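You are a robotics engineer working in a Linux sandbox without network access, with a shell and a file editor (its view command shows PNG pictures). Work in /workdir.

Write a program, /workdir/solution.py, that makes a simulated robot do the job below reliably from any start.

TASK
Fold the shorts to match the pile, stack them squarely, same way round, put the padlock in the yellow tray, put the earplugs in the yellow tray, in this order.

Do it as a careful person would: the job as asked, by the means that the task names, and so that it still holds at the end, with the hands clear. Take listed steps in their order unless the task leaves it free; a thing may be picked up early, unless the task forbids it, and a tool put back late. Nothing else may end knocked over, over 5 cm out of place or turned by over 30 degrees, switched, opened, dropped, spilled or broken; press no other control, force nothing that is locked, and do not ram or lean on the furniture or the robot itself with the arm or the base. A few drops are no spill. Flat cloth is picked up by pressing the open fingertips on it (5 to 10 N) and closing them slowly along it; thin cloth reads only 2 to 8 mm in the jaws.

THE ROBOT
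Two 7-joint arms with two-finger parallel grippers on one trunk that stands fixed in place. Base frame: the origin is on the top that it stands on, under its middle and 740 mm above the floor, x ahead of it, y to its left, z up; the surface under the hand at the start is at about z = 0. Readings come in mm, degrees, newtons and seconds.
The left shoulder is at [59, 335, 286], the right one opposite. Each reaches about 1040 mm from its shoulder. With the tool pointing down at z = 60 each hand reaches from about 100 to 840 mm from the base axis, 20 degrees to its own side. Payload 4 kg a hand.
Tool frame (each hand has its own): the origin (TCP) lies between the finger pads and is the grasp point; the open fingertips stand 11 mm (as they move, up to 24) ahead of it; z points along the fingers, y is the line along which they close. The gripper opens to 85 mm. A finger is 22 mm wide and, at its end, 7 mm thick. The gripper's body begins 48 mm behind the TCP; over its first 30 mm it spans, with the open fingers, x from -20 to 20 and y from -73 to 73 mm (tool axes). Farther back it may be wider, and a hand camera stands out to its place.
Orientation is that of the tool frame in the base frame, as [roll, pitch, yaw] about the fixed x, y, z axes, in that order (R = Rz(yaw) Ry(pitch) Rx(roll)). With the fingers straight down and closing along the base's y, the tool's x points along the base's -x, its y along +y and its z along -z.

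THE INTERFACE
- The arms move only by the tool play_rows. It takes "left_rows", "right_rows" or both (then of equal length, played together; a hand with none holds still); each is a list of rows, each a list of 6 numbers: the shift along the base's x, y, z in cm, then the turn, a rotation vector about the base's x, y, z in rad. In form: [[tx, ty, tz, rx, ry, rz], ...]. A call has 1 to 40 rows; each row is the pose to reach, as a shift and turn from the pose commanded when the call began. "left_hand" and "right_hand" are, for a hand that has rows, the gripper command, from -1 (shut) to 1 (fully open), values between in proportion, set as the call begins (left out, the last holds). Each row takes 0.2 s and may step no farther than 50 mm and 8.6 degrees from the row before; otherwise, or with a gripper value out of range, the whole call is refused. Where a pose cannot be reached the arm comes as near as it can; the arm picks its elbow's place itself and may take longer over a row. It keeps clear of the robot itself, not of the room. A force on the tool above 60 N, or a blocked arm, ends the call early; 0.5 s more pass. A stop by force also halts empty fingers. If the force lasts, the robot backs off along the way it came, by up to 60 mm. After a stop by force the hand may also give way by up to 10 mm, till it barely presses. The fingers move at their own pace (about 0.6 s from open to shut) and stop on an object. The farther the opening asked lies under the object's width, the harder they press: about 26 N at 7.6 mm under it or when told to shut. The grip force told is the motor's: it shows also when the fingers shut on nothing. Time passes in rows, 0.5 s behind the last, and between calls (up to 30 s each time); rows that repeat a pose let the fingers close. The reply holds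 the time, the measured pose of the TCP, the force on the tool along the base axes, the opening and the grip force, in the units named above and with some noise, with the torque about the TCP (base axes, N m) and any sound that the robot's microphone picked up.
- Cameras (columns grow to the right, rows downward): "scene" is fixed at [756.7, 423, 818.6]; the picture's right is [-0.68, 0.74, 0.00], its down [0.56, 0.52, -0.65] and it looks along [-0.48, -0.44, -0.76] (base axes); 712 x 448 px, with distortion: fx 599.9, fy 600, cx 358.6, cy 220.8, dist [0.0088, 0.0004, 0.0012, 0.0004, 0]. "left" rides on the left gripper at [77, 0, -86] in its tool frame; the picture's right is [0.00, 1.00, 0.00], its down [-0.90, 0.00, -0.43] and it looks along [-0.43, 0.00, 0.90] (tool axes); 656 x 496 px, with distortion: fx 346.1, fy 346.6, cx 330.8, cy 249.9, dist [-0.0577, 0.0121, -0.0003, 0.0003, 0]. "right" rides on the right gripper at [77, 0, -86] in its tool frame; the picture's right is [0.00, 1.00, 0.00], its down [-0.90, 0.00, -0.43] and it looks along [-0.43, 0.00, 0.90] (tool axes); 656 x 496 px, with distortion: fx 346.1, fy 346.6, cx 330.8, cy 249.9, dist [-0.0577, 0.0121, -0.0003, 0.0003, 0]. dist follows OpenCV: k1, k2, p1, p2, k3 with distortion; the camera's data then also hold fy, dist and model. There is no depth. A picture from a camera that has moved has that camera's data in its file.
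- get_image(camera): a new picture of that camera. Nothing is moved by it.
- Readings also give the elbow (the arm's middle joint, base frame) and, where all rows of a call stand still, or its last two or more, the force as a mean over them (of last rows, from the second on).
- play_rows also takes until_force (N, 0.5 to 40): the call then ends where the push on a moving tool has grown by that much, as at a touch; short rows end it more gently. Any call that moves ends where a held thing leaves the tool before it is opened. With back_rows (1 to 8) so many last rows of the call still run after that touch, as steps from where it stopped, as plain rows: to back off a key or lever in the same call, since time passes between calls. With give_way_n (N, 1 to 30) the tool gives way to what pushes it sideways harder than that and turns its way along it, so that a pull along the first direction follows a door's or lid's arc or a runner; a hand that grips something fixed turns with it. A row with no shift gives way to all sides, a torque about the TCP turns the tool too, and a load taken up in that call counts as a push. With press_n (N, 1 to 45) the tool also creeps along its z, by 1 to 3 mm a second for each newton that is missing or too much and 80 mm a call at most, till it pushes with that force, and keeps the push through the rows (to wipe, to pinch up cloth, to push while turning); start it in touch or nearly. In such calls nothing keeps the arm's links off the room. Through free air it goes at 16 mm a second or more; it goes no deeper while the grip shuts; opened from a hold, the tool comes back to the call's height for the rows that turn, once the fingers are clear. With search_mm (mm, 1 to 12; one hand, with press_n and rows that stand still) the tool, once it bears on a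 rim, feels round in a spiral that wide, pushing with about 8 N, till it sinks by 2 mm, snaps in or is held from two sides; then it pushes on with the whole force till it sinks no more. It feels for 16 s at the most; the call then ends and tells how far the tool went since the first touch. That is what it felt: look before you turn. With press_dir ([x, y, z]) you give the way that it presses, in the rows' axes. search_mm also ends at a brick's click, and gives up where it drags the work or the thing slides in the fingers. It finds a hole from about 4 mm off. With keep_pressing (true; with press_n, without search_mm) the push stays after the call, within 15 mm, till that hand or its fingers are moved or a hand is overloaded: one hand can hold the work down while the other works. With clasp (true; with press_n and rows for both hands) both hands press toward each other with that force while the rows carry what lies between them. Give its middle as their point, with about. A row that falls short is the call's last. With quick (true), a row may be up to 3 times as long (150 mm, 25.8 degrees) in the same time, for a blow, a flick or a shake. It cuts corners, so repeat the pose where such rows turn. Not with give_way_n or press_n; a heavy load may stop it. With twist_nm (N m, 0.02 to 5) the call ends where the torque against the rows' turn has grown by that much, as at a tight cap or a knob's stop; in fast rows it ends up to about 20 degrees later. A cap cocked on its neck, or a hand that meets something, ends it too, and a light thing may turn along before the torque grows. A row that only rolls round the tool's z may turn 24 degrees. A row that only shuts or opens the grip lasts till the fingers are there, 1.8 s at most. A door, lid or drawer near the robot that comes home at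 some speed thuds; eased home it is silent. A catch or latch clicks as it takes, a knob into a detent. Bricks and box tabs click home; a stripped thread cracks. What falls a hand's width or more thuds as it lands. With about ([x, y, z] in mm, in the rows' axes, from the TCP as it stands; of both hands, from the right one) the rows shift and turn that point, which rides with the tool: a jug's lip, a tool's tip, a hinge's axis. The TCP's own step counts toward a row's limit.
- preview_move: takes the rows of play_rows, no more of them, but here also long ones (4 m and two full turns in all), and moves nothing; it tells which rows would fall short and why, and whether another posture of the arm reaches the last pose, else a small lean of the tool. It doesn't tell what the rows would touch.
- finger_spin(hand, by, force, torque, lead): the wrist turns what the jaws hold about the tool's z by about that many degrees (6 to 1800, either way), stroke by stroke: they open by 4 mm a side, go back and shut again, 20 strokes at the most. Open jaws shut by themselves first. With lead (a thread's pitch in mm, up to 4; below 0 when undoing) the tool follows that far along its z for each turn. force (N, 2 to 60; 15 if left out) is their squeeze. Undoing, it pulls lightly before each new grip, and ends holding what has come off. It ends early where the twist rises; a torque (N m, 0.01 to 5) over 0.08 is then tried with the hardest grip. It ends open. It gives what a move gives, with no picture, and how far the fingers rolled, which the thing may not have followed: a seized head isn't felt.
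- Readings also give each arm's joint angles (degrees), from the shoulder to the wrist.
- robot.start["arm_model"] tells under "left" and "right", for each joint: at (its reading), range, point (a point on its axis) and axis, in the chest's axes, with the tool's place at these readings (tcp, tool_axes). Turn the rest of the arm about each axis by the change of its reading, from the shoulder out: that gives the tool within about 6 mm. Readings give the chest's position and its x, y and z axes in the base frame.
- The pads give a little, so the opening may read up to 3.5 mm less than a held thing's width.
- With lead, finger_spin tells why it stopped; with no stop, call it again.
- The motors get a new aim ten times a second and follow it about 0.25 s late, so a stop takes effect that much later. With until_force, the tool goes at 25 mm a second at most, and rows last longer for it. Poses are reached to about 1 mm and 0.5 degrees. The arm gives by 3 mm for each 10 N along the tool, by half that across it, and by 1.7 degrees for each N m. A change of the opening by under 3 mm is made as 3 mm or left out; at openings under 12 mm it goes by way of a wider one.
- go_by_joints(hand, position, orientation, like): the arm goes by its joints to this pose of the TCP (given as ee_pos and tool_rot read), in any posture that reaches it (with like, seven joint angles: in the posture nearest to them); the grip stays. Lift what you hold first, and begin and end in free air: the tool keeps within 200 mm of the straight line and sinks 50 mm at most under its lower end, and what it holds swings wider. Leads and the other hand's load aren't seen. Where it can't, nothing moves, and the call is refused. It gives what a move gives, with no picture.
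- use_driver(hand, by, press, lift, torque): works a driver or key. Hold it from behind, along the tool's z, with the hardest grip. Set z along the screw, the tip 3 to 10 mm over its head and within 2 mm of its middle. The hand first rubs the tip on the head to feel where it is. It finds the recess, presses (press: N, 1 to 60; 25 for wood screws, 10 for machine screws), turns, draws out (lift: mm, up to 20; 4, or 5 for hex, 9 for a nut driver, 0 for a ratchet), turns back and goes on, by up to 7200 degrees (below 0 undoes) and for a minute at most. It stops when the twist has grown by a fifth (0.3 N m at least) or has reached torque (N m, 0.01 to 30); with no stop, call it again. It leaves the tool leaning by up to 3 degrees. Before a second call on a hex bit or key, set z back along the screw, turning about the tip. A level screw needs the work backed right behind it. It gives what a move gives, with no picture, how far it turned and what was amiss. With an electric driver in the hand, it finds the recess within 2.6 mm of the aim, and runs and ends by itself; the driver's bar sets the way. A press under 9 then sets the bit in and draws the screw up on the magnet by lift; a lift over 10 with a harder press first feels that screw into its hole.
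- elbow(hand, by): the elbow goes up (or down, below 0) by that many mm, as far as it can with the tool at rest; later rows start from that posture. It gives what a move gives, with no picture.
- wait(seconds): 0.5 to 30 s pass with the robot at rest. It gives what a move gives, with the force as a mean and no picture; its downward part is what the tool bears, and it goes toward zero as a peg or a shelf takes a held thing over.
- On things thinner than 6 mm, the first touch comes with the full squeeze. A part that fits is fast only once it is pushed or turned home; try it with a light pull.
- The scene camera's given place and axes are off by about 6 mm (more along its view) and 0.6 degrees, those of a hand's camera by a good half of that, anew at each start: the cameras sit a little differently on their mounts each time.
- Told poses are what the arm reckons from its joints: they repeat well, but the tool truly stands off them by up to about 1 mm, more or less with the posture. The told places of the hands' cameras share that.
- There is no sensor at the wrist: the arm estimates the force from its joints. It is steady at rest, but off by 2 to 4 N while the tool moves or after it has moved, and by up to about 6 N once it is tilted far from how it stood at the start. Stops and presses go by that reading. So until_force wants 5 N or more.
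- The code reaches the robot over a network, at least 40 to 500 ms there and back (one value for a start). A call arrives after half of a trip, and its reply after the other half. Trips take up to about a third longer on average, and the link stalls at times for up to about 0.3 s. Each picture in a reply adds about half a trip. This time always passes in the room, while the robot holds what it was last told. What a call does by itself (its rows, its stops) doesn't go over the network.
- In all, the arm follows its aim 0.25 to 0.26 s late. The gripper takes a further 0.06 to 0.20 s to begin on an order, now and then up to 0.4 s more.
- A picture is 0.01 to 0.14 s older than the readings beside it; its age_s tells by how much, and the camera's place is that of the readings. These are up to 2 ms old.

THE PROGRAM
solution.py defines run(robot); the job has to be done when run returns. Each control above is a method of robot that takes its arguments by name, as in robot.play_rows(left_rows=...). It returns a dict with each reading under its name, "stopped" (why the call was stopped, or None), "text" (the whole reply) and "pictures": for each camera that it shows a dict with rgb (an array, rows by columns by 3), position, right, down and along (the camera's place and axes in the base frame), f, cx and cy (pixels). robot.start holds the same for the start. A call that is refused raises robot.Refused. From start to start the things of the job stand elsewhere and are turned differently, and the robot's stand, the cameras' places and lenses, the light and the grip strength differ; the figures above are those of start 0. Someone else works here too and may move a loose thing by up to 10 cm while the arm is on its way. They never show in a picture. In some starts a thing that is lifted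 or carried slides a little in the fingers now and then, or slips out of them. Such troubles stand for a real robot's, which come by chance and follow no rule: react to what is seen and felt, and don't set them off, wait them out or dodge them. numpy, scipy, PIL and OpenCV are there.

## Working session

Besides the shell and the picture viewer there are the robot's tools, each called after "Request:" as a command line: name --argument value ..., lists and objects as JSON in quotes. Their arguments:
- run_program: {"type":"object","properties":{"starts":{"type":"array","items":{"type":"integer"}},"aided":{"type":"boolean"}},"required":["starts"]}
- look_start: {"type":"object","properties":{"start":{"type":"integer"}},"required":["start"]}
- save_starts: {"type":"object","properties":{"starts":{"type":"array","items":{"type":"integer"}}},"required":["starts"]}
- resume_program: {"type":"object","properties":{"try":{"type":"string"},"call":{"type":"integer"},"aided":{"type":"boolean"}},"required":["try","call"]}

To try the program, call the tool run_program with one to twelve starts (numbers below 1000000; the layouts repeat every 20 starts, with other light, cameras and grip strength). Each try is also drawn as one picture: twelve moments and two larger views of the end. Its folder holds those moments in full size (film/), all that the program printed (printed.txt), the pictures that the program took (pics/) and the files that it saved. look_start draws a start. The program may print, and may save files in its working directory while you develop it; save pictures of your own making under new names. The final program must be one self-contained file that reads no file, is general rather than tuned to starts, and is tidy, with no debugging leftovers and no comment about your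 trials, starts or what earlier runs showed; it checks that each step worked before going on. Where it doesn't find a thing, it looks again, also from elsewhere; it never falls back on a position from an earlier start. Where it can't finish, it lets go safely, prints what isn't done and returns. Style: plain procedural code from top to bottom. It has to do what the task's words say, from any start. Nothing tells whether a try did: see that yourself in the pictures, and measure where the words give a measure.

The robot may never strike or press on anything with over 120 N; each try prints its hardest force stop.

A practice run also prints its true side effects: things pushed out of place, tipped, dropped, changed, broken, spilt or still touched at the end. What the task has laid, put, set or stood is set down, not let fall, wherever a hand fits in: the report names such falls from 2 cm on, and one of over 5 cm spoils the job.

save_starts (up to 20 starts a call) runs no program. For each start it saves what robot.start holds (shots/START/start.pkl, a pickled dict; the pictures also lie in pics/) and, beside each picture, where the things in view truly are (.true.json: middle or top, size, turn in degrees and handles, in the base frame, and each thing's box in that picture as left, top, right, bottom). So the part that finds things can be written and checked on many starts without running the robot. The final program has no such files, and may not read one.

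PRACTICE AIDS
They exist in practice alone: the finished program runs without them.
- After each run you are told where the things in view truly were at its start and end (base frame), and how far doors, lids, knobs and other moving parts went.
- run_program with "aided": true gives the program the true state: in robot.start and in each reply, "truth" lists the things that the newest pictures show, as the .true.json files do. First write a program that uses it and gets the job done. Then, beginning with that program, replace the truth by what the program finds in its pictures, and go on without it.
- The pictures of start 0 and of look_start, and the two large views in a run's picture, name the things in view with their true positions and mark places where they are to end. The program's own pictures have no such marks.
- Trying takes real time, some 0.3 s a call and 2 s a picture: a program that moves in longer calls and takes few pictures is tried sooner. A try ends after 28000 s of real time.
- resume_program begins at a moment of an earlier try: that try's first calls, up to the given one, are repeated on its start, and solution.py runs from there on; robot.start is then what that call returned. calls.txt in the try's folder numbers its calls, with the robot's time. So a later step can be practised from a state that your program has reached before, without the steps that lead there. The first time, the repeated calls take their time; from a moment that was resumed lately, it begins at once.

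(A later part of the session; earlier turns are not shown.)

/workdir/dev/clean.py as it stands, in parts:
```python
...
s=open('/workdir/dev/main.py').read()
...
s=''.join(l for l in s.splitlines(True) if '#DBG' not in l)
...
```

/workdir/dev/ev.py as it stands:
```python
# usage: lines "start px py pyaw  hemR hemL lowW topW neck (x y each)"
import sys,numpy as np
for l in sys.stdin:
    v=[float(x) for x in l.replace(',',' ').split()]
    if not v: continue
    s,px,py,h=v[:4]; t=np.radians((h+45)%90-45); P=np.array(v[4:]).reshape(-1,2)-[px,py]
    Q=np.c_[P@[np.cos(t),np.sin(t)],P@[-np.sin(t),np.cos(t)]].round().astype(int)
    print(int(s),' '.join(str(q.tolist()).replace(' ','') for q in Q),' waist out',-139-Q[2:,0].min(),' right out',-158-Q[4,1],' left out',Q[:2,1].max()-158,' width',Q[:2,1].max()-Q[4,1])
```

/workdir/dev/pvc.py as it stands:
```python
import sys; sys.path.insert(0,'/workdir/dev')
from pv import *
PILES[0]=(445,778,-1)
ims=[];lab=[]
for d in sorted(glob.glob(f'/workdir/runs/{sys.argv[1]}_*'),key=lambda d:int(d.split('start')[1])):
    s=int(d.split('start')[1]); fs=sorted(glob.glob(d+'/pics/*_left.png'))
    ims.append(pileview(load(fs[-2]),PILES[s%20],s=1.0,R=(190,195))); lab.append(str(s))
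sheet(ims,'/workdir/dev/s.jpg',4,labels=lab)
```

View /workdir/dev/s.jpg

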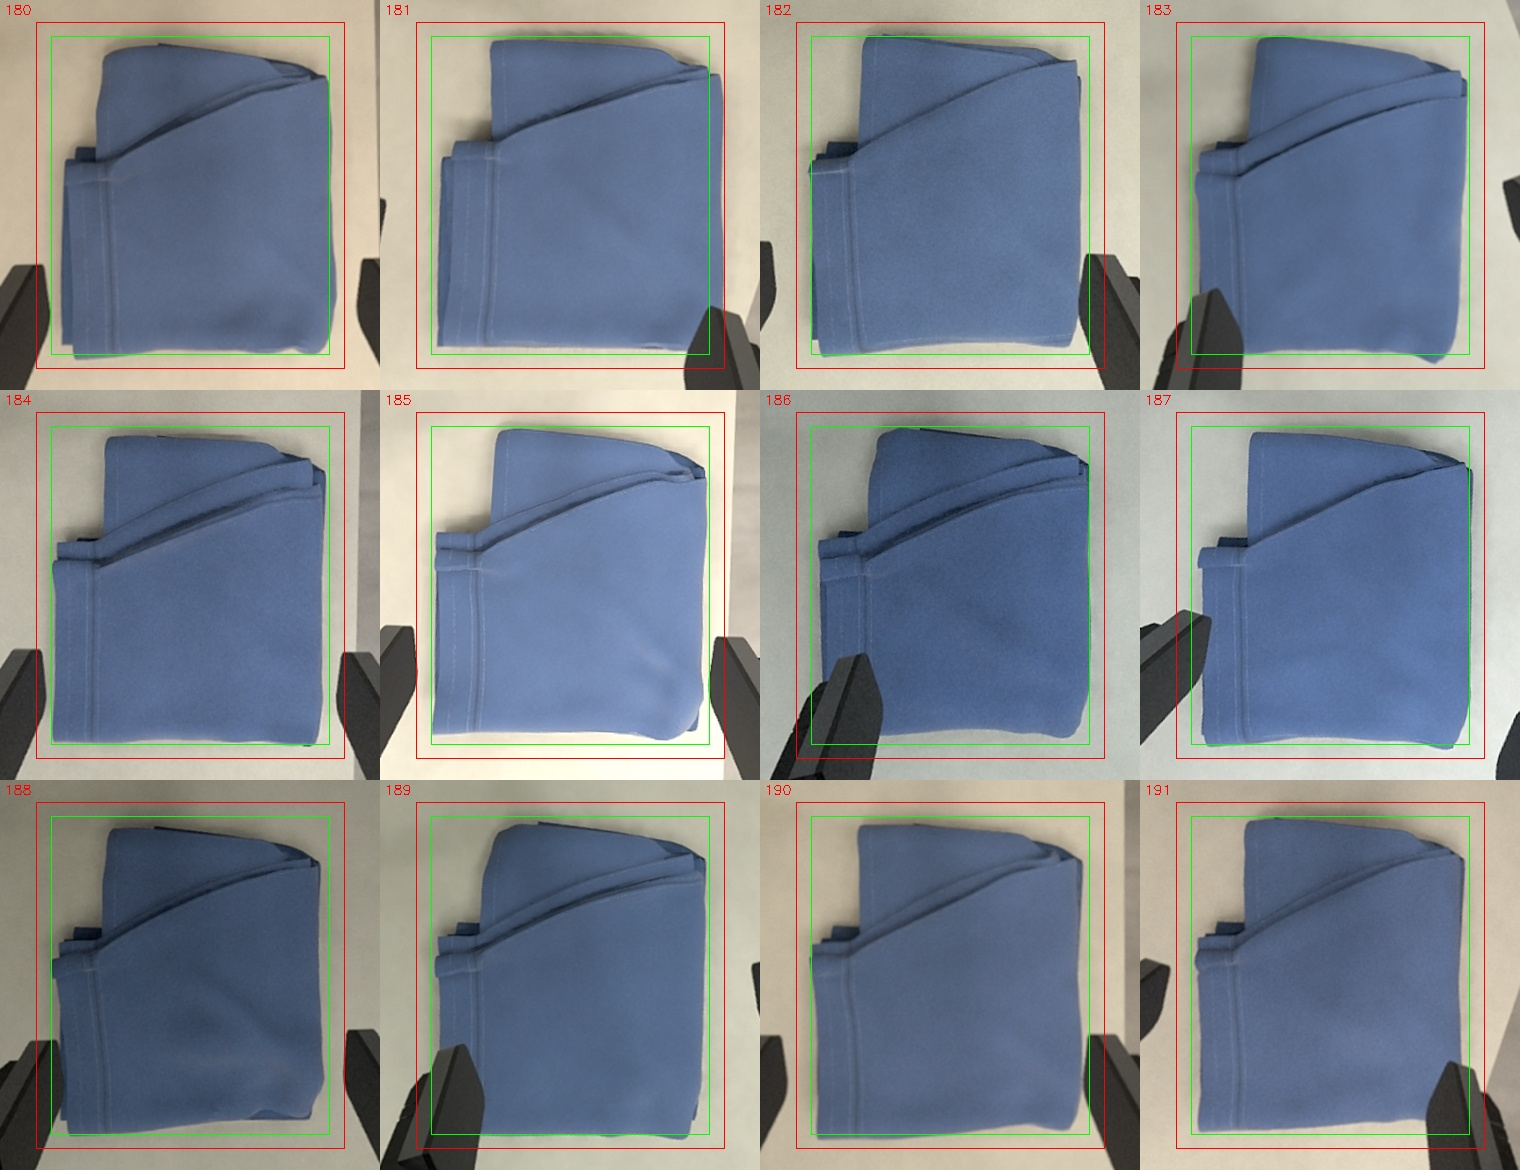

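Request:
run_program --starts '[192,193,194,195,196,197,198,199,200,201,202,203]'

```text
start 192: the program ran to its end; ended at 204 s after 111 calls; force stops 0; side effects: none; picture: runs/052_start192/film.png
truly, at the start (base frame, mm): blue work shorts middle [372.0, 295.0, 3.0], its own corners (two of the hem, then the upper outer ends) [[610.0, -22.0, 7.0], [610.0, 612.0, 7.0], [130.0, 493.0, 7.0], [131.0, 100.0, 11.0]], the middle of its top edge [130.0, 295.0, 2.0], 100% lying open; padlock middle [554.0, -108.0, 9.0], turned 1.0 degrees; issue tray top [380.0, -95.0, 4.0], turned 90.0 degrees; earplugs middle [403.0, -260.0, 10.0], turned 161.0 degrees; yellow tray middle [380.0, -95.0, 13.0], turned 90.0 degrees
truly, at the end (base frame, mm): blue work shorts middle [407.0, 767.0, 41.0], its own corners (two of the hem, then the upper outer ends) [[321.0, 915.0, 33.0], [299.0, 933.0, 24.0], [258.0, 813.0, 38.0], [263.0, 793.0, 51.0]], the middle of its top edge [278.0, 619.0, 39.0], 31% lying open; padlock middle [410.0, -95.0, 13.0], turned -1.0 degrees; issue tray top [380.0, -95.0, 4.0], turned 90.0 degrees; earplugs middle [352.0, -95.0, 14.0], turned 179.0 degrees; yellow tray middle [380.0, -95.0, 13.0], turned 90.0 degrees; folded blue shorts middle [389.0, 785.0, 24.0], turned 93.0 degrees; folded blue shorts middle [393.0, 791.0, 8.0], turned 91.0 degrees
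Done.

start 193: the program ran to its end; ended at 205 s after 118 calls; force stops 0; side effects: none; picture: runs/052_start193/film.png
truly, at the start (base frame, mm): blue work shorts middle [372.0, 195.0, 3.0], its own corners (two of the hem, then the upper outer ends) [[610.0, -122.0, 7.0], [610.0, 512.0, 7.0], [130.0, 393.0, 7.0], [131.0, 0.0, 11.0]], the middle of its top edge [130.0, 195.0, 2.0], 100% lying open; padlock middle [520.0, -165.0, 9.0], turned -173.0 degrees; issue tray top [380.0, -195.0, 4.0], turned 90.0 degrees; earplugs middle [576.0, -249.0, 10.0], turned 38.0 degrees; yellow tray middle [380.0, -195.0, 13.0], turned 90.0 degrees
truly, at the end (base frame, mm): blue work shorts middle [378.0, 678.0, 42.0], its own corners (two of the hem, then the upper outer ends) [[279.0, 805.0, 33.0], [261.0, 835.0, 18.0], [226.0, 717.0, 38.0], [230.0, 688.0, 52.0]], the middle of its top edge [262.0, 525.0, 33.0], 31% lying open; padlock middle [408.0, -192.0, 13.0], turned -180.0 degrees; issue tray top [380.0, -195.0, 4.0], turned 90.0 degrees; earplugs middle [351.0, -194.0, 14.0], turned -180.0 degrees; yellow tray middle [380.0, -195.0, 13.0], turned 90.0 degrees; folded blue shorts middle [362.0, 694.0, 24.0], turned 98.0 degrees; folded blue shorts middle [366.0, 701.0, 8.0], turned 96.0 degrees
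Done.

start 194: the program ran to its end; ended at 217 s after 119 calls; force stops 0; side effects: none; picture: runs/052_start194/film.png
truly, at the start (base frame, mm): blue work shorts middle [372.0, 295.0, 3.0], its own corners (two of the hem, then the upper outer ends) [[610.0, -22.0, 7.0], [610.0, 612.0, 7.0], [130.0, 493.0, 7.0], [131.0, 100.0, 11.0]], the middle of its top edge [130.0, 295.0, 2.0], 100% lying open; padlock middle [514.0, -76.0, 9.0], turned 47.0 degrees; issue tray top [380.0, -95.0, 4.0], turned 90.0 degrees; earplugs middle [589.0, -198.0, 10.0], turned 44.0 degrees; yellow tray middle [380.0, -95.0, 13.0], turned 90.0 degrees
truly, at the end (base frame, mm): blue work shorts middle [413.0, 769.0, 42.0], its own corners (two of the hem, then the upper outer ends) [[320.0, 912.0, 33.0], [296.0, 918.0, 10.0], [270.0, 815.0, 37.0], [266.0, 799.0, 50.0]], the middle of its top edge [294.0, 619.0, 36.0], 30% lying open; padlock middle [410.0, -94.0, 13.0], turned -179.0 degrees; issue tray top [380.0, -95.0, 4.0], turned 90.0 degrees; earplugs middle [351.0, -94.0, 14.0], turned -180.0 degrees; yellow tray middle [380.0, -95.0, 13.0], turned 90.0 degrees; folded blue shorts middle [397.0, 780.0, 24.0], turned 97.0 degrees
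Done.

start 195: the program ran to its end; ended at 195 s after 111 calls; force stops 0; side effects: none; picture: runs/052_start195/film.png
truly, at the start (base frame, mm): blue work shorts middle [372.0, 295.0, 3.0], its own corners (two of the hem, then the upper outer ends) [[610.0, -22.0, 7.0], [610.0, 612.0, 7.0], [130.0, 493.0, 7.0], [131.0, 100.0, 11.0]], the middle of its top edge [130.0, 295.0, 2.0], 100% lying open; padlock middle [510.0, -99.0, 9.0], turned 86.0 degrees; issue tray top [380.0, -95.0, 4.0], turned 90.0 degrees; earplugs middle [495.0, -232.0, 10.0], turned -135.0 degrees; yellow tray middle [380.0, -95.0, 13.0], turned 90.0 degrees
truly, at the end (base frame, mm): blue work shorts middle [444.0, 777.0, 41.0], its own corners (two of the hem, then the upper outer ends) [[370.0, 930.0, 33.0], [351.0, 950.0, 11.0], [297.0, 821.0, 37.0], [306.0, 803.0, 61.0]], the middle of its top edge [319.0, 630.0, 39.0], 31% lying open; padlock middle [409.0, -94.0, 13.0], turned -179.0 degrees; issue tray top [380.0, -95.0, 4.0], turned 90.0 degrees; earplugs middle [351.0, -97.0, 14.0], turned 0.0 degrees; yellow tray middle [380.0, -95.0, 13.0], turned 90.0 degrees; folded blue shorts middle [431.0, 794.0, 24.0], turned 95.0 degrees; folded blue shorts middle [436.0, 800.0, 8.0], turned 92.0 degrees
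Done.

start 196: the program ran to its end; ended at 225 s after 131 calls; force stops 0; side effects: none; picture: runs/052_start196/film.png
truly, at the start (base frame, mm): blue work shorts middle [372.0, 295.0, 3.0], its own corners (two of the hem, then the upper outer ends) [[610.0, -22.0, 7.0], [610.0, 612.0, 7.0], [130.0, 493.0, 7.0], [131.0, 100.0, 11.0]], the middle of its top edge [130.0, 295.0, 2.0], 100% lying open; padlock middle [524.0, -200.0, 9.0], turned -96.0 degrees; issue tray top [380.0, -95.0, 4.0], turned 90.0 degrees; earplugs middle [592.0, -117.0, 10.0], turned 100.0 degrees; yellow tray middle [380.0, -95.0, 13.0], turned 90.0 degrees
truly, at the end (base frame, mm): blue work shorts middle [413.0, 805.0, 41.0], its own corners (two of the hem, then the upper outer ends) [[308.0, 933.0, 33.0], [281.0, 950.0, 23.0], [274.0, 838.0, 35.0], [265.0, 833.0, 51.0]], the middle of its top edge [301.0, 651.0, 45.0], 30% lying open; padlock middle [410.0, -96.0, 13.0], turned -1.0 degrees; issue tray top [380.0, -95.0, 4.0], turned 90.0 degrees; earplugs middle [352.0, -95.0, 14.0], turned -180.0 degrees; yellow tray middle [380.0, -95.0, 13.0], turned 90.0 degrees; folded blue shorts middle [392.0, 810.0, 24.0], turned 98.0 degrees
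Done.

start 197: the program ran to its end; ended at 200 s after 99 calls; force stops 0; side effects: padlock was let fall 2 cm into its place; picture: runs/052_start197/film.png
truly, at the start (base frame, mm): blue work shorts middle [372.0, 195.0, 3.0], its own corners (two of the hem, then the upper outer ends) [[610.0, -122.0, 7.0], [610.0, 512.0, 7.0], [130.0, 393.0, 7.0], [131.0, 0.0, 11.0]], the middle of its top edge [130.0, 195.0, 2.0], 100% lying open; padlock middle [524.0, -198.0, 9.0], turned -12.0 degrees; issue tray top [380.0, -195.0, 4.0], turned 90.0 degrees; earplugs middle [606.0, -202.0, 10.0], turned -118.0 degrees; yellow tray middle [380.0, -195.0, 13.0], turned 90.0 degrees
truly, at the end (base frame, mm): blue work shorts middle [456.0, 715.0, 41.0], its own corners (two of the hem, then the upper outer ends) [[331.0, 829.0, 33.0], [312.0, 845.0, 17.0], [301.0, 710.0, 35.0], [305.0, 704.0, 51.0]], the middle of its top edge [378.0, 535.0, 44.0], 31% lying open; padlock middle [519.0, -198.0, 19.0], turned 72.0 degrees; issue tray top [380.0, -195.0, 4.0], turned 90.0 degrees; earplugs middle [606.0, -202.0, 10.0], turned -118.0 degrees; yellow tray middle [380.0, -195.0, 13.0], turned 90.0 degrees; folded blue shorts middle [437.0, 728.0, 24.0], turned 110.0 degrees; folded blue shorts middle [440.0, 735.0, 8.0], turned 108.0 degrees
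Stopped: a move was stopped: stopped in row 1 (right hand): the held thing left the tool; the commanded pose is now the measured one. Not done: put the padlock in the tray; put the earplugs in the tray.

start 198: the program ran to its end; ended at 208 s after 119 calls; force stops 0; side effects: none; picture: runs/052_start198/film.png
truly, at the start (base frame, mm): blue work shorts middle [372.0, 295.0, 3.0], its own corners (two of the hem, then the upper outer ends) [[610.0, -22.0, 7.0], [610.0, 612.0, 7.0], [130.0, 493.0, 7.0], [131.0, 100.0, 11.0]], the middle of its top edge [130.0, 295.0, 2.0], 100% lying open; padlock middle [546.0, -60.0, 9.0], turned 103.0 degrees; issue tray top [380.0, -95.0, 4.0], turned 90.0 degrees; earplugs middle [472.0, -255.0, 10.0], turned 173.0 degrees; yellow tray middle [380.0, -95.0, 13.0], turned 90.0 degrees
truly, at the end (base frame, mm): blue work shorts middle [409.0, 819.0, 41.0], its own corners (two of the hem, then the upper outer ends) [[300.0, 961.0, 33.0], [281.0, 953.0, 26.0], [262.0, 835.0, 35.0], [266.0, 846.0, 52.0]], the middle of its top edge [298.0, 665.0, 52.0], 31% lying open; padlock middle [408.0, -94.0, 13.0], turned -180.0 degrees; issue tray top [380.0, -95.0, 4.0], turned 90.0 degrees; earplugs middle [351.0, -95.0, 14.0], turned -180.0 degrees; yellow tray middle [380.0, -95.0, 13.0], turned 90.0 degrees; folded blue shorts middle [384.0, 834.0, 24.0], turned 102.0 degrees; folded blue shorts middle [388.0, 840.0, 8.0], turned 99.0 degrees
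Done.

start 199: the program ran to its end; ended at 207 s after 111 calls; force stops 0; side effects: none; picture: runs/052_start199/film.png
truly, at the start (base frame, mm): blue work shorts middle [372.0, 295.0, 3.0], its own corners (two of the hem, then the upper outer ends) [[610.0, -22.0, 7.0], [610.0, 612.0, 7.0], [130.0, 493.0, 7.0], [131.0, 100.0, 11.0]], the middle of its top edge [130.0, 295.0, 2.0], 100% lying open; padlock middle [513.0, -200.0, 9.0], turned -44.0 degrees; issue tray top [380.0, -95.0, 4.0], turned 90.0 degrees; earplugs middle [518.0, -95.0, 10.0], turned -21.0 degrees; yellow tray middle [380.0, -95.0, 13.0], turned 90.0 degrees
truly, at the end (base frame, mm): blue work shorts middle [411.0, 784.0, 42.0], its own corners (two of the hem, then the upper outer ends) [[321.0, 930.0, 33.0], [310.0, 953.0, 21.0], [260.0, 820.0, 36.0], [271.0, 805.0, 56.0]], the middle of its top edge [293.0, 629.0, 41.0], 30% lying open; padlock middle [411.0, -97.0, 13.0], turned -1.0 degrees; issue tray top [380.0, -95.0, 4.0], turned 90.0 degrees; earplugs middle [352.0, -95.0, 14.0], turned 0.0 degrees; yellow tray middle [380.0, -95.0, 13.0], turned 90.0 degrees; folded blue shorts middle [394.0, 801.0, 24.0], turned 95.0 degrees; folded blue shorts middle [398.0, 807.0, 8.0], turned 93.0 degrees
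Done.

start 200: the program ran to its end; ended at 185 s after 111 calls; force stops 0; side effects: none; picture: runs/052_start200/film.png
truly, at the start (base frame, mm): blue work shorts middle [372.0, 295.0, 3.0], its own corners (two of the hem, then the upper outer ends) [[610.0, -22.0, 7.0], [610.0, 612.0, 7.0], [130.0, 493.0, 7.0], [131.0, 100.0, 11.0]], the middle of its top edge [130.0, 295.0, 2.0], 100% lying open; padlock middle [598.0, -195.0, 9.0], turned -116.0 degrees; issue tray top [476.0, -206.0, 4.0], turned 4.0 degrees; earplugs middle [586.0, -81.0, 10.0], turned 82.0 degrees; yellow tray middle [476.0, -206.0, 13.0], turned 4.0 degrees
truly, at the end (base frame, mm): blue work shorts middle [456.0, 762.0, 41.0], its own corners (two of the hem, then the upper outer ends) [[383.0, 917.0, 33.0], [368.0, 940.0, 30.0], [313.0, 821.0, 37.0], [330.0, 824.0, 59.0]], the middle of its top edge [306.0, 646.0, 55.0], 31% lying open; padlock middle [473.0, -174.0, 13.0], turned -84.0 degrees; issue tray top [476.0, -206.0, 4.0], turned 4.0 degrees; earplugs middle [478.0, -233.0, 14.0], turned 94.0 degrees; yellow tray middle [476.0, -206.0, 13.0], turned 4.0 degrees; folded blue shorts middle [445.0, 778.0, 24.0], turned 89.0 degrees
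Done.

start 201: the program ran to its end; ended at 218 s after 111 calls; force stops 0; side effects: none; picture: runs/052_start201/film.png
truly, at the start (base frame, mm): blue work shorts middle [372.0, 295.0, 3.0], its own corners (two of the hem, then the upper outer ends) [[610.0, -22.0, 7.0], [610.0, 612.0, 7.0], [130.0, 493.0, 7.0], [131.0, 100.0, 11.0]], the middle of its top edge [130.0, 295.0, 2.0], 100% lying open; padlock middle [513.0, -129.0, 9.0], turned -68.0 degrees; issue tray top [380.0, -95.0, 4.0], turned 90.0 degrees; earplugs middle [514.0, -240.0, 10.0], turned -52.0 degrees; yellow tray middle [380.0, -95.0, 13.0], turned 90.0 degrees
truly, at the end (base frame, mm): blue work shorts middle [444.0, 806.0, 42.0], its own corners (two of the hem, then the upper outer ends) [[331.0, 922.0, 33.0], [305.0, 948.0, 21.0], [288.0, 819.0, 37.0], [297.0, 799.0, 54.0]], the middle of its top edge [351.0, 632.0, 39.0], 31% lying open; padlock middle [410.0, -98.0, 13.0], turned -1.0 degrees; issue tray top [380.0, -95.0, 4.0], turned 90.0 degrees; earplugs middle [351.0, -97.0, 14.0], turned 0.0 degrees; yellow tray middle [380.0, -95.0, 13.0], turned 90.0 degrees; folded blue shorts middle [428.0, 824.0, 24.0], turned 108.0 degrees; folded blue shorts middle [431.0, 831.0, 8.0], turned 105.0 degrees
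Done.

start 202: the program ran to its end; ended at 236 s after 118 calls; force stops 0; side effects: none; picture: runs/052_start202/film.png
truly, at the start (base frame, mm): blue work shorts middle [372.0, 295.0, 3.0], its own corners (two of the hem, then the upper outer ends) [[610.0, -22.0, 7.0], [610.0, 612.0, 7.0], [130.0, 493.0, 7.0], [131.0, 100.0, 11.0]], the middle of its top edge [130.0, 295.0, 2.0], 100% lying open; padlock middle [536.0, -213.0, 9.0], turned -64.0 degrees; issue tray top [380.0, -95.0, 4.0], turned 90.0 degrees; earplugs middle [570.0, -129.0, 10.0], turned 12.0 degrees; yellow tray middle [380.0, -95.0, 13.0], turned 90.0 degrees
truly, at the end (base frame, mm): blue work shorts middle [429.0, 792.0, 42.0], its own corners (two of the hem, then the upper outer ends) [[350.0, 950.0, 28.0], [327.0, 962.0, 28.0], [283.0, 840.0, 35.0], [283.0, 830.0, 49.0]], the middle of its top edge [297.0, 645.0, 37.0], 31% lying open; padlock middle [411.0, -98.0, 13.0], turned -2.0 degrees; issue tray top [380.0, -95.0, 4.0], turned 90.0 degrees; earplugs middle [352.0, -94.0, 14.0], turned -180.0 degrees; yellow tray middle [380.0, -95.0, 13.0], turned 90.0 degrees; folded blue shorts middle [422.0, 807.0, 24.0], turned 92.0 degrees; folded blue shorts middle [427.0, 813.0, 8.0], turned 89.0 degrees
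Done.

start 203: the program ran to its end; ended at 227 s after 111 calls; force stops 0; side effects: none; picture: runs/052_start203/film.png
truly, at the start (base frame, mm): blue work shorts middle [372.0, 195.0, 3.0], its own corners (two of the hem, then the upper outer ends) [[610.0, -122.0, 7.0], [610.0, 512.0, 7.0], [130.0, 393.0, 7.0], [131.0, 0.0, 11.0]], the middle of its top edge [130.0, 195.0, 2.0], 100% lying open; padlock middle [544.0, -240.0, 9.0], turned 69.0 degrees; issue tray top [380.0, -195.0, 4.0], turned 90.0 degrees; earplugs middle [541.0, -174.0, 10.0], turned 86.0 degrees; yellow tray middle [380.0, -195.0, 13.0], turned 90.0 degrees
truly, at the end (base frame, mm): blue work shorts middle [394.0, 713.0, 42.0], its own corners (two of the hem, then the upper outer ends) [[380.0, 876.0, 33.0], [382.0, 905.0, 15.0], [291.0, 812.0, 35.0], [279.0, 809.0, 55.0]], the middle of its top edge [214.0, 639.0, 39.0], 31% lying open; padlock middle [410.0, -195.0, 13.0], turned -178.0 degrees; issue tray top [380.0, -195.0, 4.0], turned 90.0 degrees; earplugs middle [352.0, -196.0, 14.0], turned -180.0 degrees; yellow tray middle [380.0, -195.0, 13.0], turned 90.0 degrees; folded blue shorts middle [394.0, 731.0, 24.0], turned 69.0 degrees; folded blue shorts middle [400.0, 735.0, 8.0], turned 66.0 degrees
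Done.
```

View /workdir/runs/051_start181/film.png

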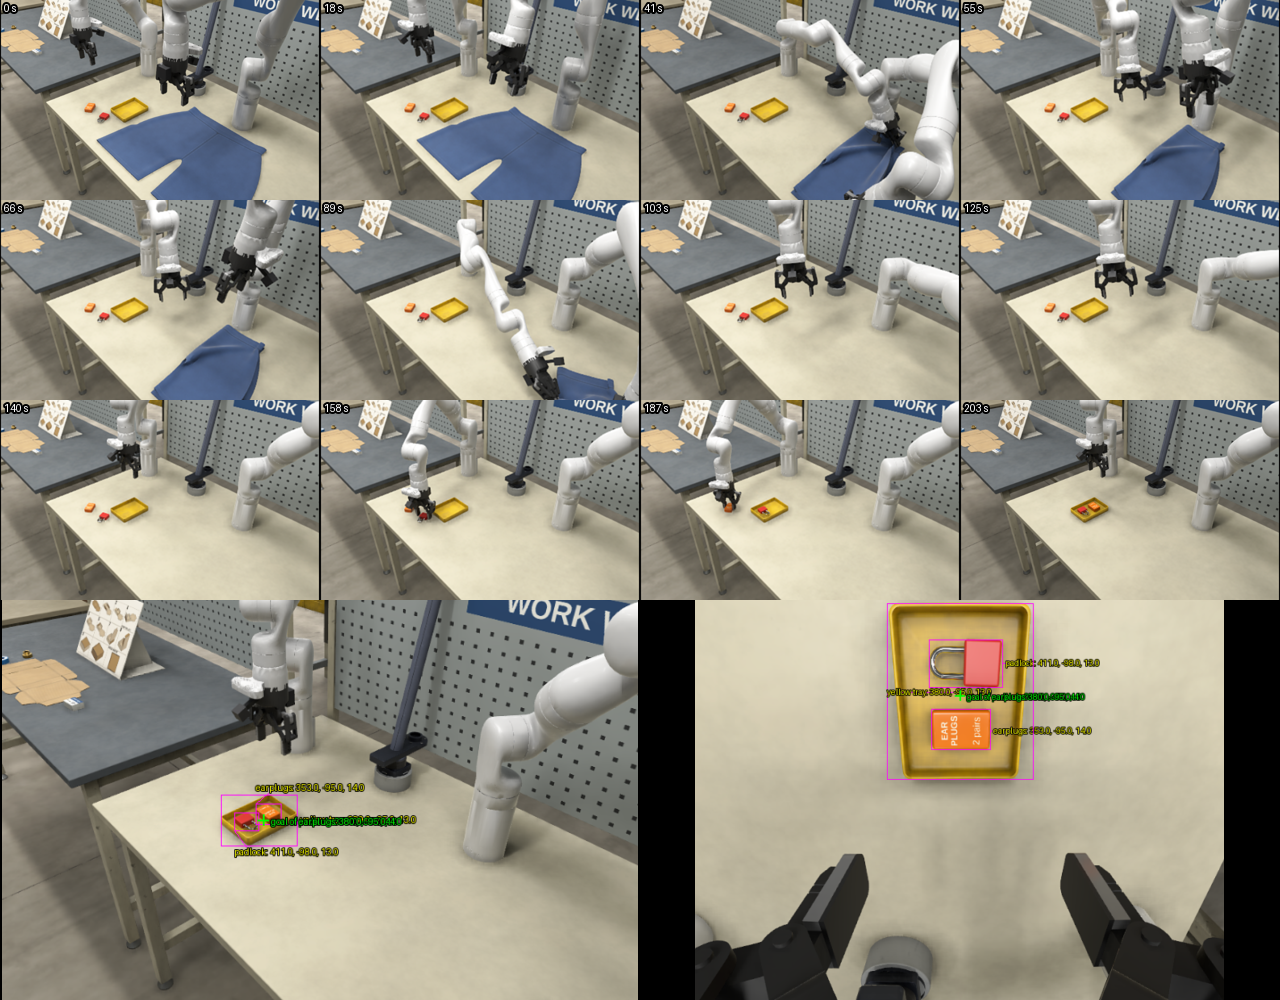

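```bash
cd /workdir && tail -22 runs/052_start197/calls.txt | cut -c1-420; ls runs/052_start197/pics | tail -12; python3 dev/ev.py <<'E'
192 389 785 93 321 915 299 933 258 813 263 793 278 619
193 362 694 98 279 805 261 835 226 717 230 688 262 525
194 397 780 97 320 912 296 918 270 815 266 799 294 619
195 431 794 95 370 930 351 950 297 821 306 803 319 630
196 392 810 98 308 933 281 950 274 838 265 833 301 651
197 437 728 110 331 829 312 845 301 710 305 704 378 535
198 384 834 102 300 961 281 953 262 835 266 846 298 665
199 394 801 95 321 930 310 953 260 820 271 805 293 629
200 445 778 89 383 917 368 940 313 821 330 824 306 646
201 428 824 108 331 922 305 948 288 819 297 799 351 632
202 422 807 92 350 950 327 962 283 840 283 830 297 645
203 394 731 69 380 876 382 905 291 812 279 809 214 639
E
for d in runs/052_*; do echo $d $(ls $d/pics/*left.png | wc -l) $(ls $d/pics/*right.png | wc -l); done; python3 dev/pvc.py 052
```

```text
78 165.7 s play_rows
79 165.9 s get_image
80 168.3 s play_rows
81 168.6 s get_image
82 172.5 s play_rows
83 172.7 s get_image
84 175.5 s play_rows
85 177.3 s play_rows
86 178.8 s play_rows
87 180.2 s play_rows
88 183.3 s play_rows
89 183.6 s get_image
90 185.4 s play_rows
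91 185.7 s get_image
92 190.1 s play_rows
93 190.3 s get_image
94 193.2 s play_rows
95 194.3 s play_rows
96 196.3 s play_rows
97 197.2 s play_rows
98 198.2 s play_rows
99 199.9 s play_rows
101_right.json
101_right.png
103_right.json
103_right.png
106_right.json
106_right.png
113_right.json
113_right.png
115_right.json
115_right.png
117_right.json
117_right.png
192 [-61,133] [-82,153] [-129,35] [-125,15] [-120,-160]  waist out -10  right out 2  left out -5  width 313
193 [-67,121] [-80,154] [-131,42] [-132,12] [-123,-153]  waist out -7  right out -5  left out -4  width 307
194 [-60,140] [-83,149] [-122,50] [-128,35] [-122,-147]  waist out -11  right out -11  left out -9  width 296
195 [-49,141] [-66,162] [-131,39] [-124,20] [-126,-154]  waist out -8  right out -4  left out 4  width 316
196 [-66,133] [-90,154] [-113,44] [-123,40] [-112,-145]  waist out -16  right out -13  left out -4  width 299
197 [-65,131] [-77,153] [-134,30] [-132,23] [-121,-161]  waist out -5  right out 3  left out -5  width 314
198 [-56,142] [-76,138] [-119,26] [-113,36] [-119,-147]  waist out -20  right out -11  left out -16  width 289
199 [-61,135] [-70,159] [-132,31] [-122,15] [-116,-163]  waist out -7  right out 5  left out 1  width 322
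200 [-64,138] [-80,161] [-133,41] [-116,44] [-137,-134]  waist out -2  right out -24  left out 3  width 295
201 [-62,123] [-79,156] [-135,39] [-132,17] [-133,-159]  waist out -4  right out 1  left out -2  width 315
202 [-67,145] [-90,158] [-138,38] [-138,28] [-131,-158]  waist out -1  right out 0  left out 0  width 316
203 [-65,130] [-74,158] [-125,39] [-135,32] [-135,-150]  waist out -4  right out -8  left out 0  width 308
runs/052_start192 14 22
runs/052_start193 16 22
runs/052_start194 16 22
runs/052_start195 14 22
runs/052_start196 20 22
runs/052_start197 16 14
runs/052_start198 16 22
runs/052_start199 14 22
runs/052_start200 14 22
runs/052_start201 14 22
runs/052_start202 16 22
runs/052_start203 14 22
```

View /workdir/runs/052_start197/film.png

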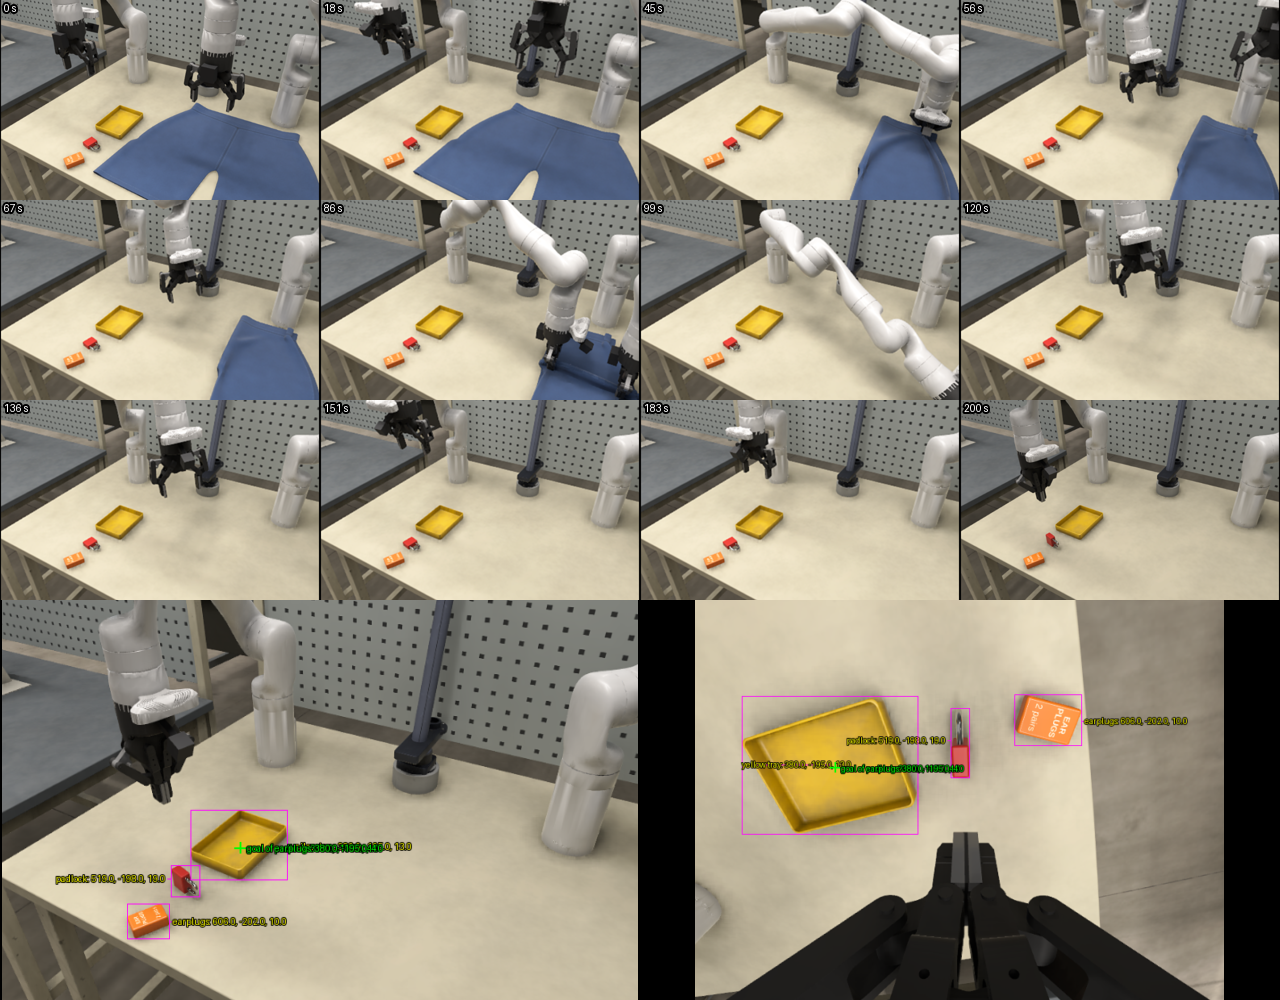

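View /workdir/dev/s.jpg

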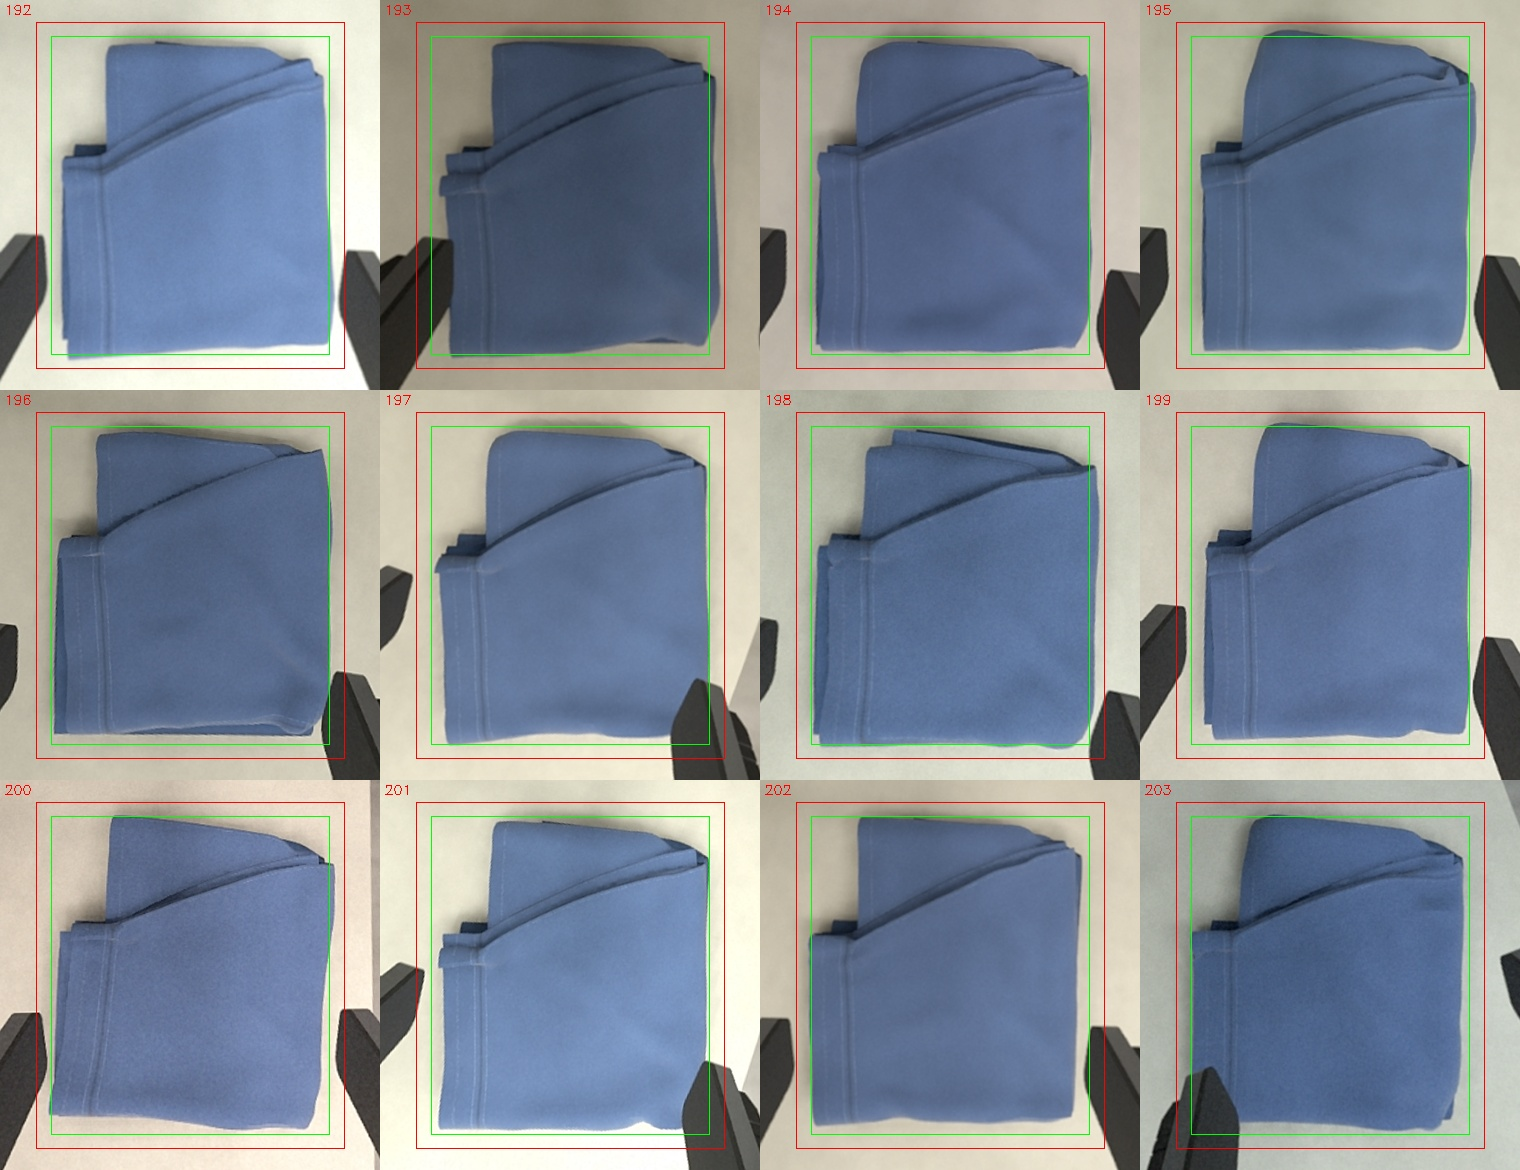

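```bash
cd /workdir && python3 - <<'E'
import cv2,numpy as np
d='runs/052_start197/pics/'
ims=[cv2.imread(d+f'{n}_right.png') for n in (103,106,113,115,117)]
for im,n in zip(ims,(103,106,113,115,117)): cv2.putText(im,str(n),(5,20),0,0.7,(0,0,255),2)
ims.append(np.zeros_like(ims[0]))
cv2.imwrite('dev/s.jpg',np.vstack([np.hstack(ims[:3]),np.hstack(ims[3:])])[::1,::1])
E
ls dev; cat dev/dbg.py; cat dev/clean.py; ls dev/*.sh 2>/dev/null
```

```text
__pycache__
cache_020_start60.pkl
cache_020_start61.pkl
cache_020_start62.pkl
cache_020_start65.pkl
cache_020_start66.pkl
cache_020_start67.pkl
cache_020_start68.pkl
cache_020_start69.pkl
cache_020_start70.pkl
cache_020_start71.pkl
cache_021_start63.pkl
cache_021_start69.pkl
cache_021_start72.pkl
cache_021_start73.pkl
cache_021_start74.pkl
cache_021_start75.pkl
cache_021_start76.pkl
cache_021_start77.pkl
cache_021_start78.pkl
cache_021_start79.pkl
cache_022_start104.pkl
cache_022_start108.pkl
cache_022_start124.pkl
cache_022_start63.pkl
cache_022_start64.pkl
cache_022_start67.pkl
cache_022_start68.pkl
cache_022_start75.pkl
cache_022_start76.pkl
cache_022_start77.pkl
cache_022_start78.pkl
cache_022_start79.pkl
cache_023_start80.pkl
cache_023_start81.pkl
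cache_023_start82.pkl
cache_023_start83.pkl
cache_023_start84.pkl
cache_023_start85.pkl
cache_023_start86.pkl
cache_023_start87.pkl
cache_023_start88.pkl
cache_023_start89.pkl
cache_023_start90.pkl
cache_023_start91.pkl
cases.py
clean.py
clean_023.py
clean_029.py
clean_036.py
clean_042.py
clean_049.py
clean_051.py
clean_out.py
crops.py
dbg.py
e1.py
e2.py
e3.py
e4.py
ed.py
ev.py
exp.py
exp2.py
exp3.py
exp4.py
exp5.py
exp6.py
exp7.py
hue.py
hv.py
kin.py
lg.py
lg.sh
lib.py
lib_old.py
main.py
main_019.py
main_020.py
main_021.py
main_022.py
main_027.py
main_029.py
main_033.py
main_036.py
main_042.py
main_049.py
mk.sh
mk7.sh
mkexp.sh
off.py
pads.txt
pv.py
pv2.py
pv3.py
pvc.py
r7.py
s.jpg
s1.png
s2.jpg
sheet.py
sq.py
st.py
st2.py
state.py
t1.py
t2.py
t3.py
t_co.py
t_cr.py
t_h.py
t_hem.py
t_neck.py
t_sh.py
t_sh2.py
t_sh3.py
t_sq.py
t_tray.py
ta.py
tg.py
tp.py
tt.py
undef.py
util.py
var.py

# ======== development only
import time
V=dict(ha=26,hb=34,wa=16,wb=38,fa=-6,ga=36,gb=0,sk=35,tu=2,tv=7,tc=52)
S={}
PADS=np.array( [[598, -195], [513, -129], [536, -213], [544, -240], [522, -288], [594, -205], [532, -194], [563, -235], [612, -283], [591, -268], [580, -224], [555, -269], [554, -108], [520, -165], [514, -76], [510, -99], [524, -200], [524, -198], [546, -60], [513, -200]] )
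def log(*a):
    with open('log.txt','a') as f: print(*a,file=f)
KNOWN=('t:','left_','right_','chest','left joints','right joints')
def note(bot,hands):
    import sys
    r=bot['reply']; S['n']+=1
    f=sys._getframe(2); names=[]
    while f and f.f_code.co_name!='run': names.append(f.f_code.co_name); f=f.f_back
    tag=[n for n in names if n not in('travel','move','stay')][:1]
    s=' | '.join(f"{h[0]} {np.round(where(bot,h)[:3],1).tolist()} {np.round(where(bot,h)[3:]).astype(int).tolist()} F{r[h+'_force']} o{r[h+'_opening']} g{r[h+'_gripper_force']} j{[int(round(a)) for a in r[h+'_joint angles']]} e{[int(a) for a in r[h+'_elbow']]}" for h in hands).replace(', ',',')
    log(f"#{S['n']} t{r['t']}",*tag,s,*[l for l in r['text'].split('\n') if not l.startswith(KNOWN)])
def truth(bot,name): return [t for t in bot['reply'].get('truth',[]) if name in t['name']]
def short(v): return str(np.round(v).astype(int).tolist()).replace(' ','')
def note_picture(bot,cam):
    S['n']+=1; log(f"#{S['n']} pic {cam} {S.pop('tag','')}")
    for t in truth(bot,'work shorts'):
        line=' '.join(short(t[k]) for k in('centre','own_corners','top_z','neck'))
        if line!=S.get('line'): log('   TRUTH',line)
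        S['line']=line
    for t in truth(bot,'folded'):
        if t['centre'][2]>16 and S.get('pile')!=(t['centre'],t['yaw']): S['pile']=(t['centre'],t['yaw']); log('   TPILE',t['centre'],t['yaw'])
    for n in ('padlock','earplugs','yellow tray'):
        for t in truth(bot,n):
            if 'centre' in t and S.get(n)!=(t['centre'],t['yaw'],t['tilt']): S[n]=(t['centre'],t['yaw'],t['tilt']); log('   TOBJ',n,*S[n])
def peek(bot,tag,*cams):
    if tag in V.get('peek',''):
        for c in cams+('left',)+(('right',) if tag in V.get('peekr','') else ()): S['tag']=tag; snap(bot,c)
def judge(bot):
    for t in truth(bot,'work shorts'):
        if 'pile' in S:
            f=(np.array(S['pile'][0][:2]),wrap(S['pile'][1],90))
            log('JUDGE',*[short([*to_frame(f,np.array(p[:2])),p[2]]) for p in t['own_corners']+[t['neck'],t['centre']]],'top',t['top_z'],'corners',*[short(to_frame(f,np.array(p[:2]))) for p in t['corners']])
def begin(bot):
    import resource; resource.setrlimit(resource.RLIMIT_CPU,(900,900))
    S['n']=0; open('log.txt','w').close()
    t=truth(bot,'padlock'); lay=int(np.argmin(np.linalg.norm(PADS-t[0]['centre'][:2],axis=1))) if t else -1
    V.update(variant(lay)); log('VAR',lay,variant(lay)); note_picture(bot,'start'); S['n']=0
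import re,sys
s=open('/workdir/dev/main.py').read()
V=eval(re.search(r'V=(dict\(.*\))\n',open('/workdir/dev/dbg.py').read()).group(1))
s=''.join(l for l in s.splitlines(True) if '#DBG' not in l)
s=re.sub(r'V\["(\w+)"\]',lambda m:str(V[m.group(1)]),s).replace('+ -','- ').replace(' + 0,',',')
open(sys.argv[1],'w').write(s)
dev/lg.sh
dev/mk.sh
dev/mk7.sh
dev/mkexp.sh
```

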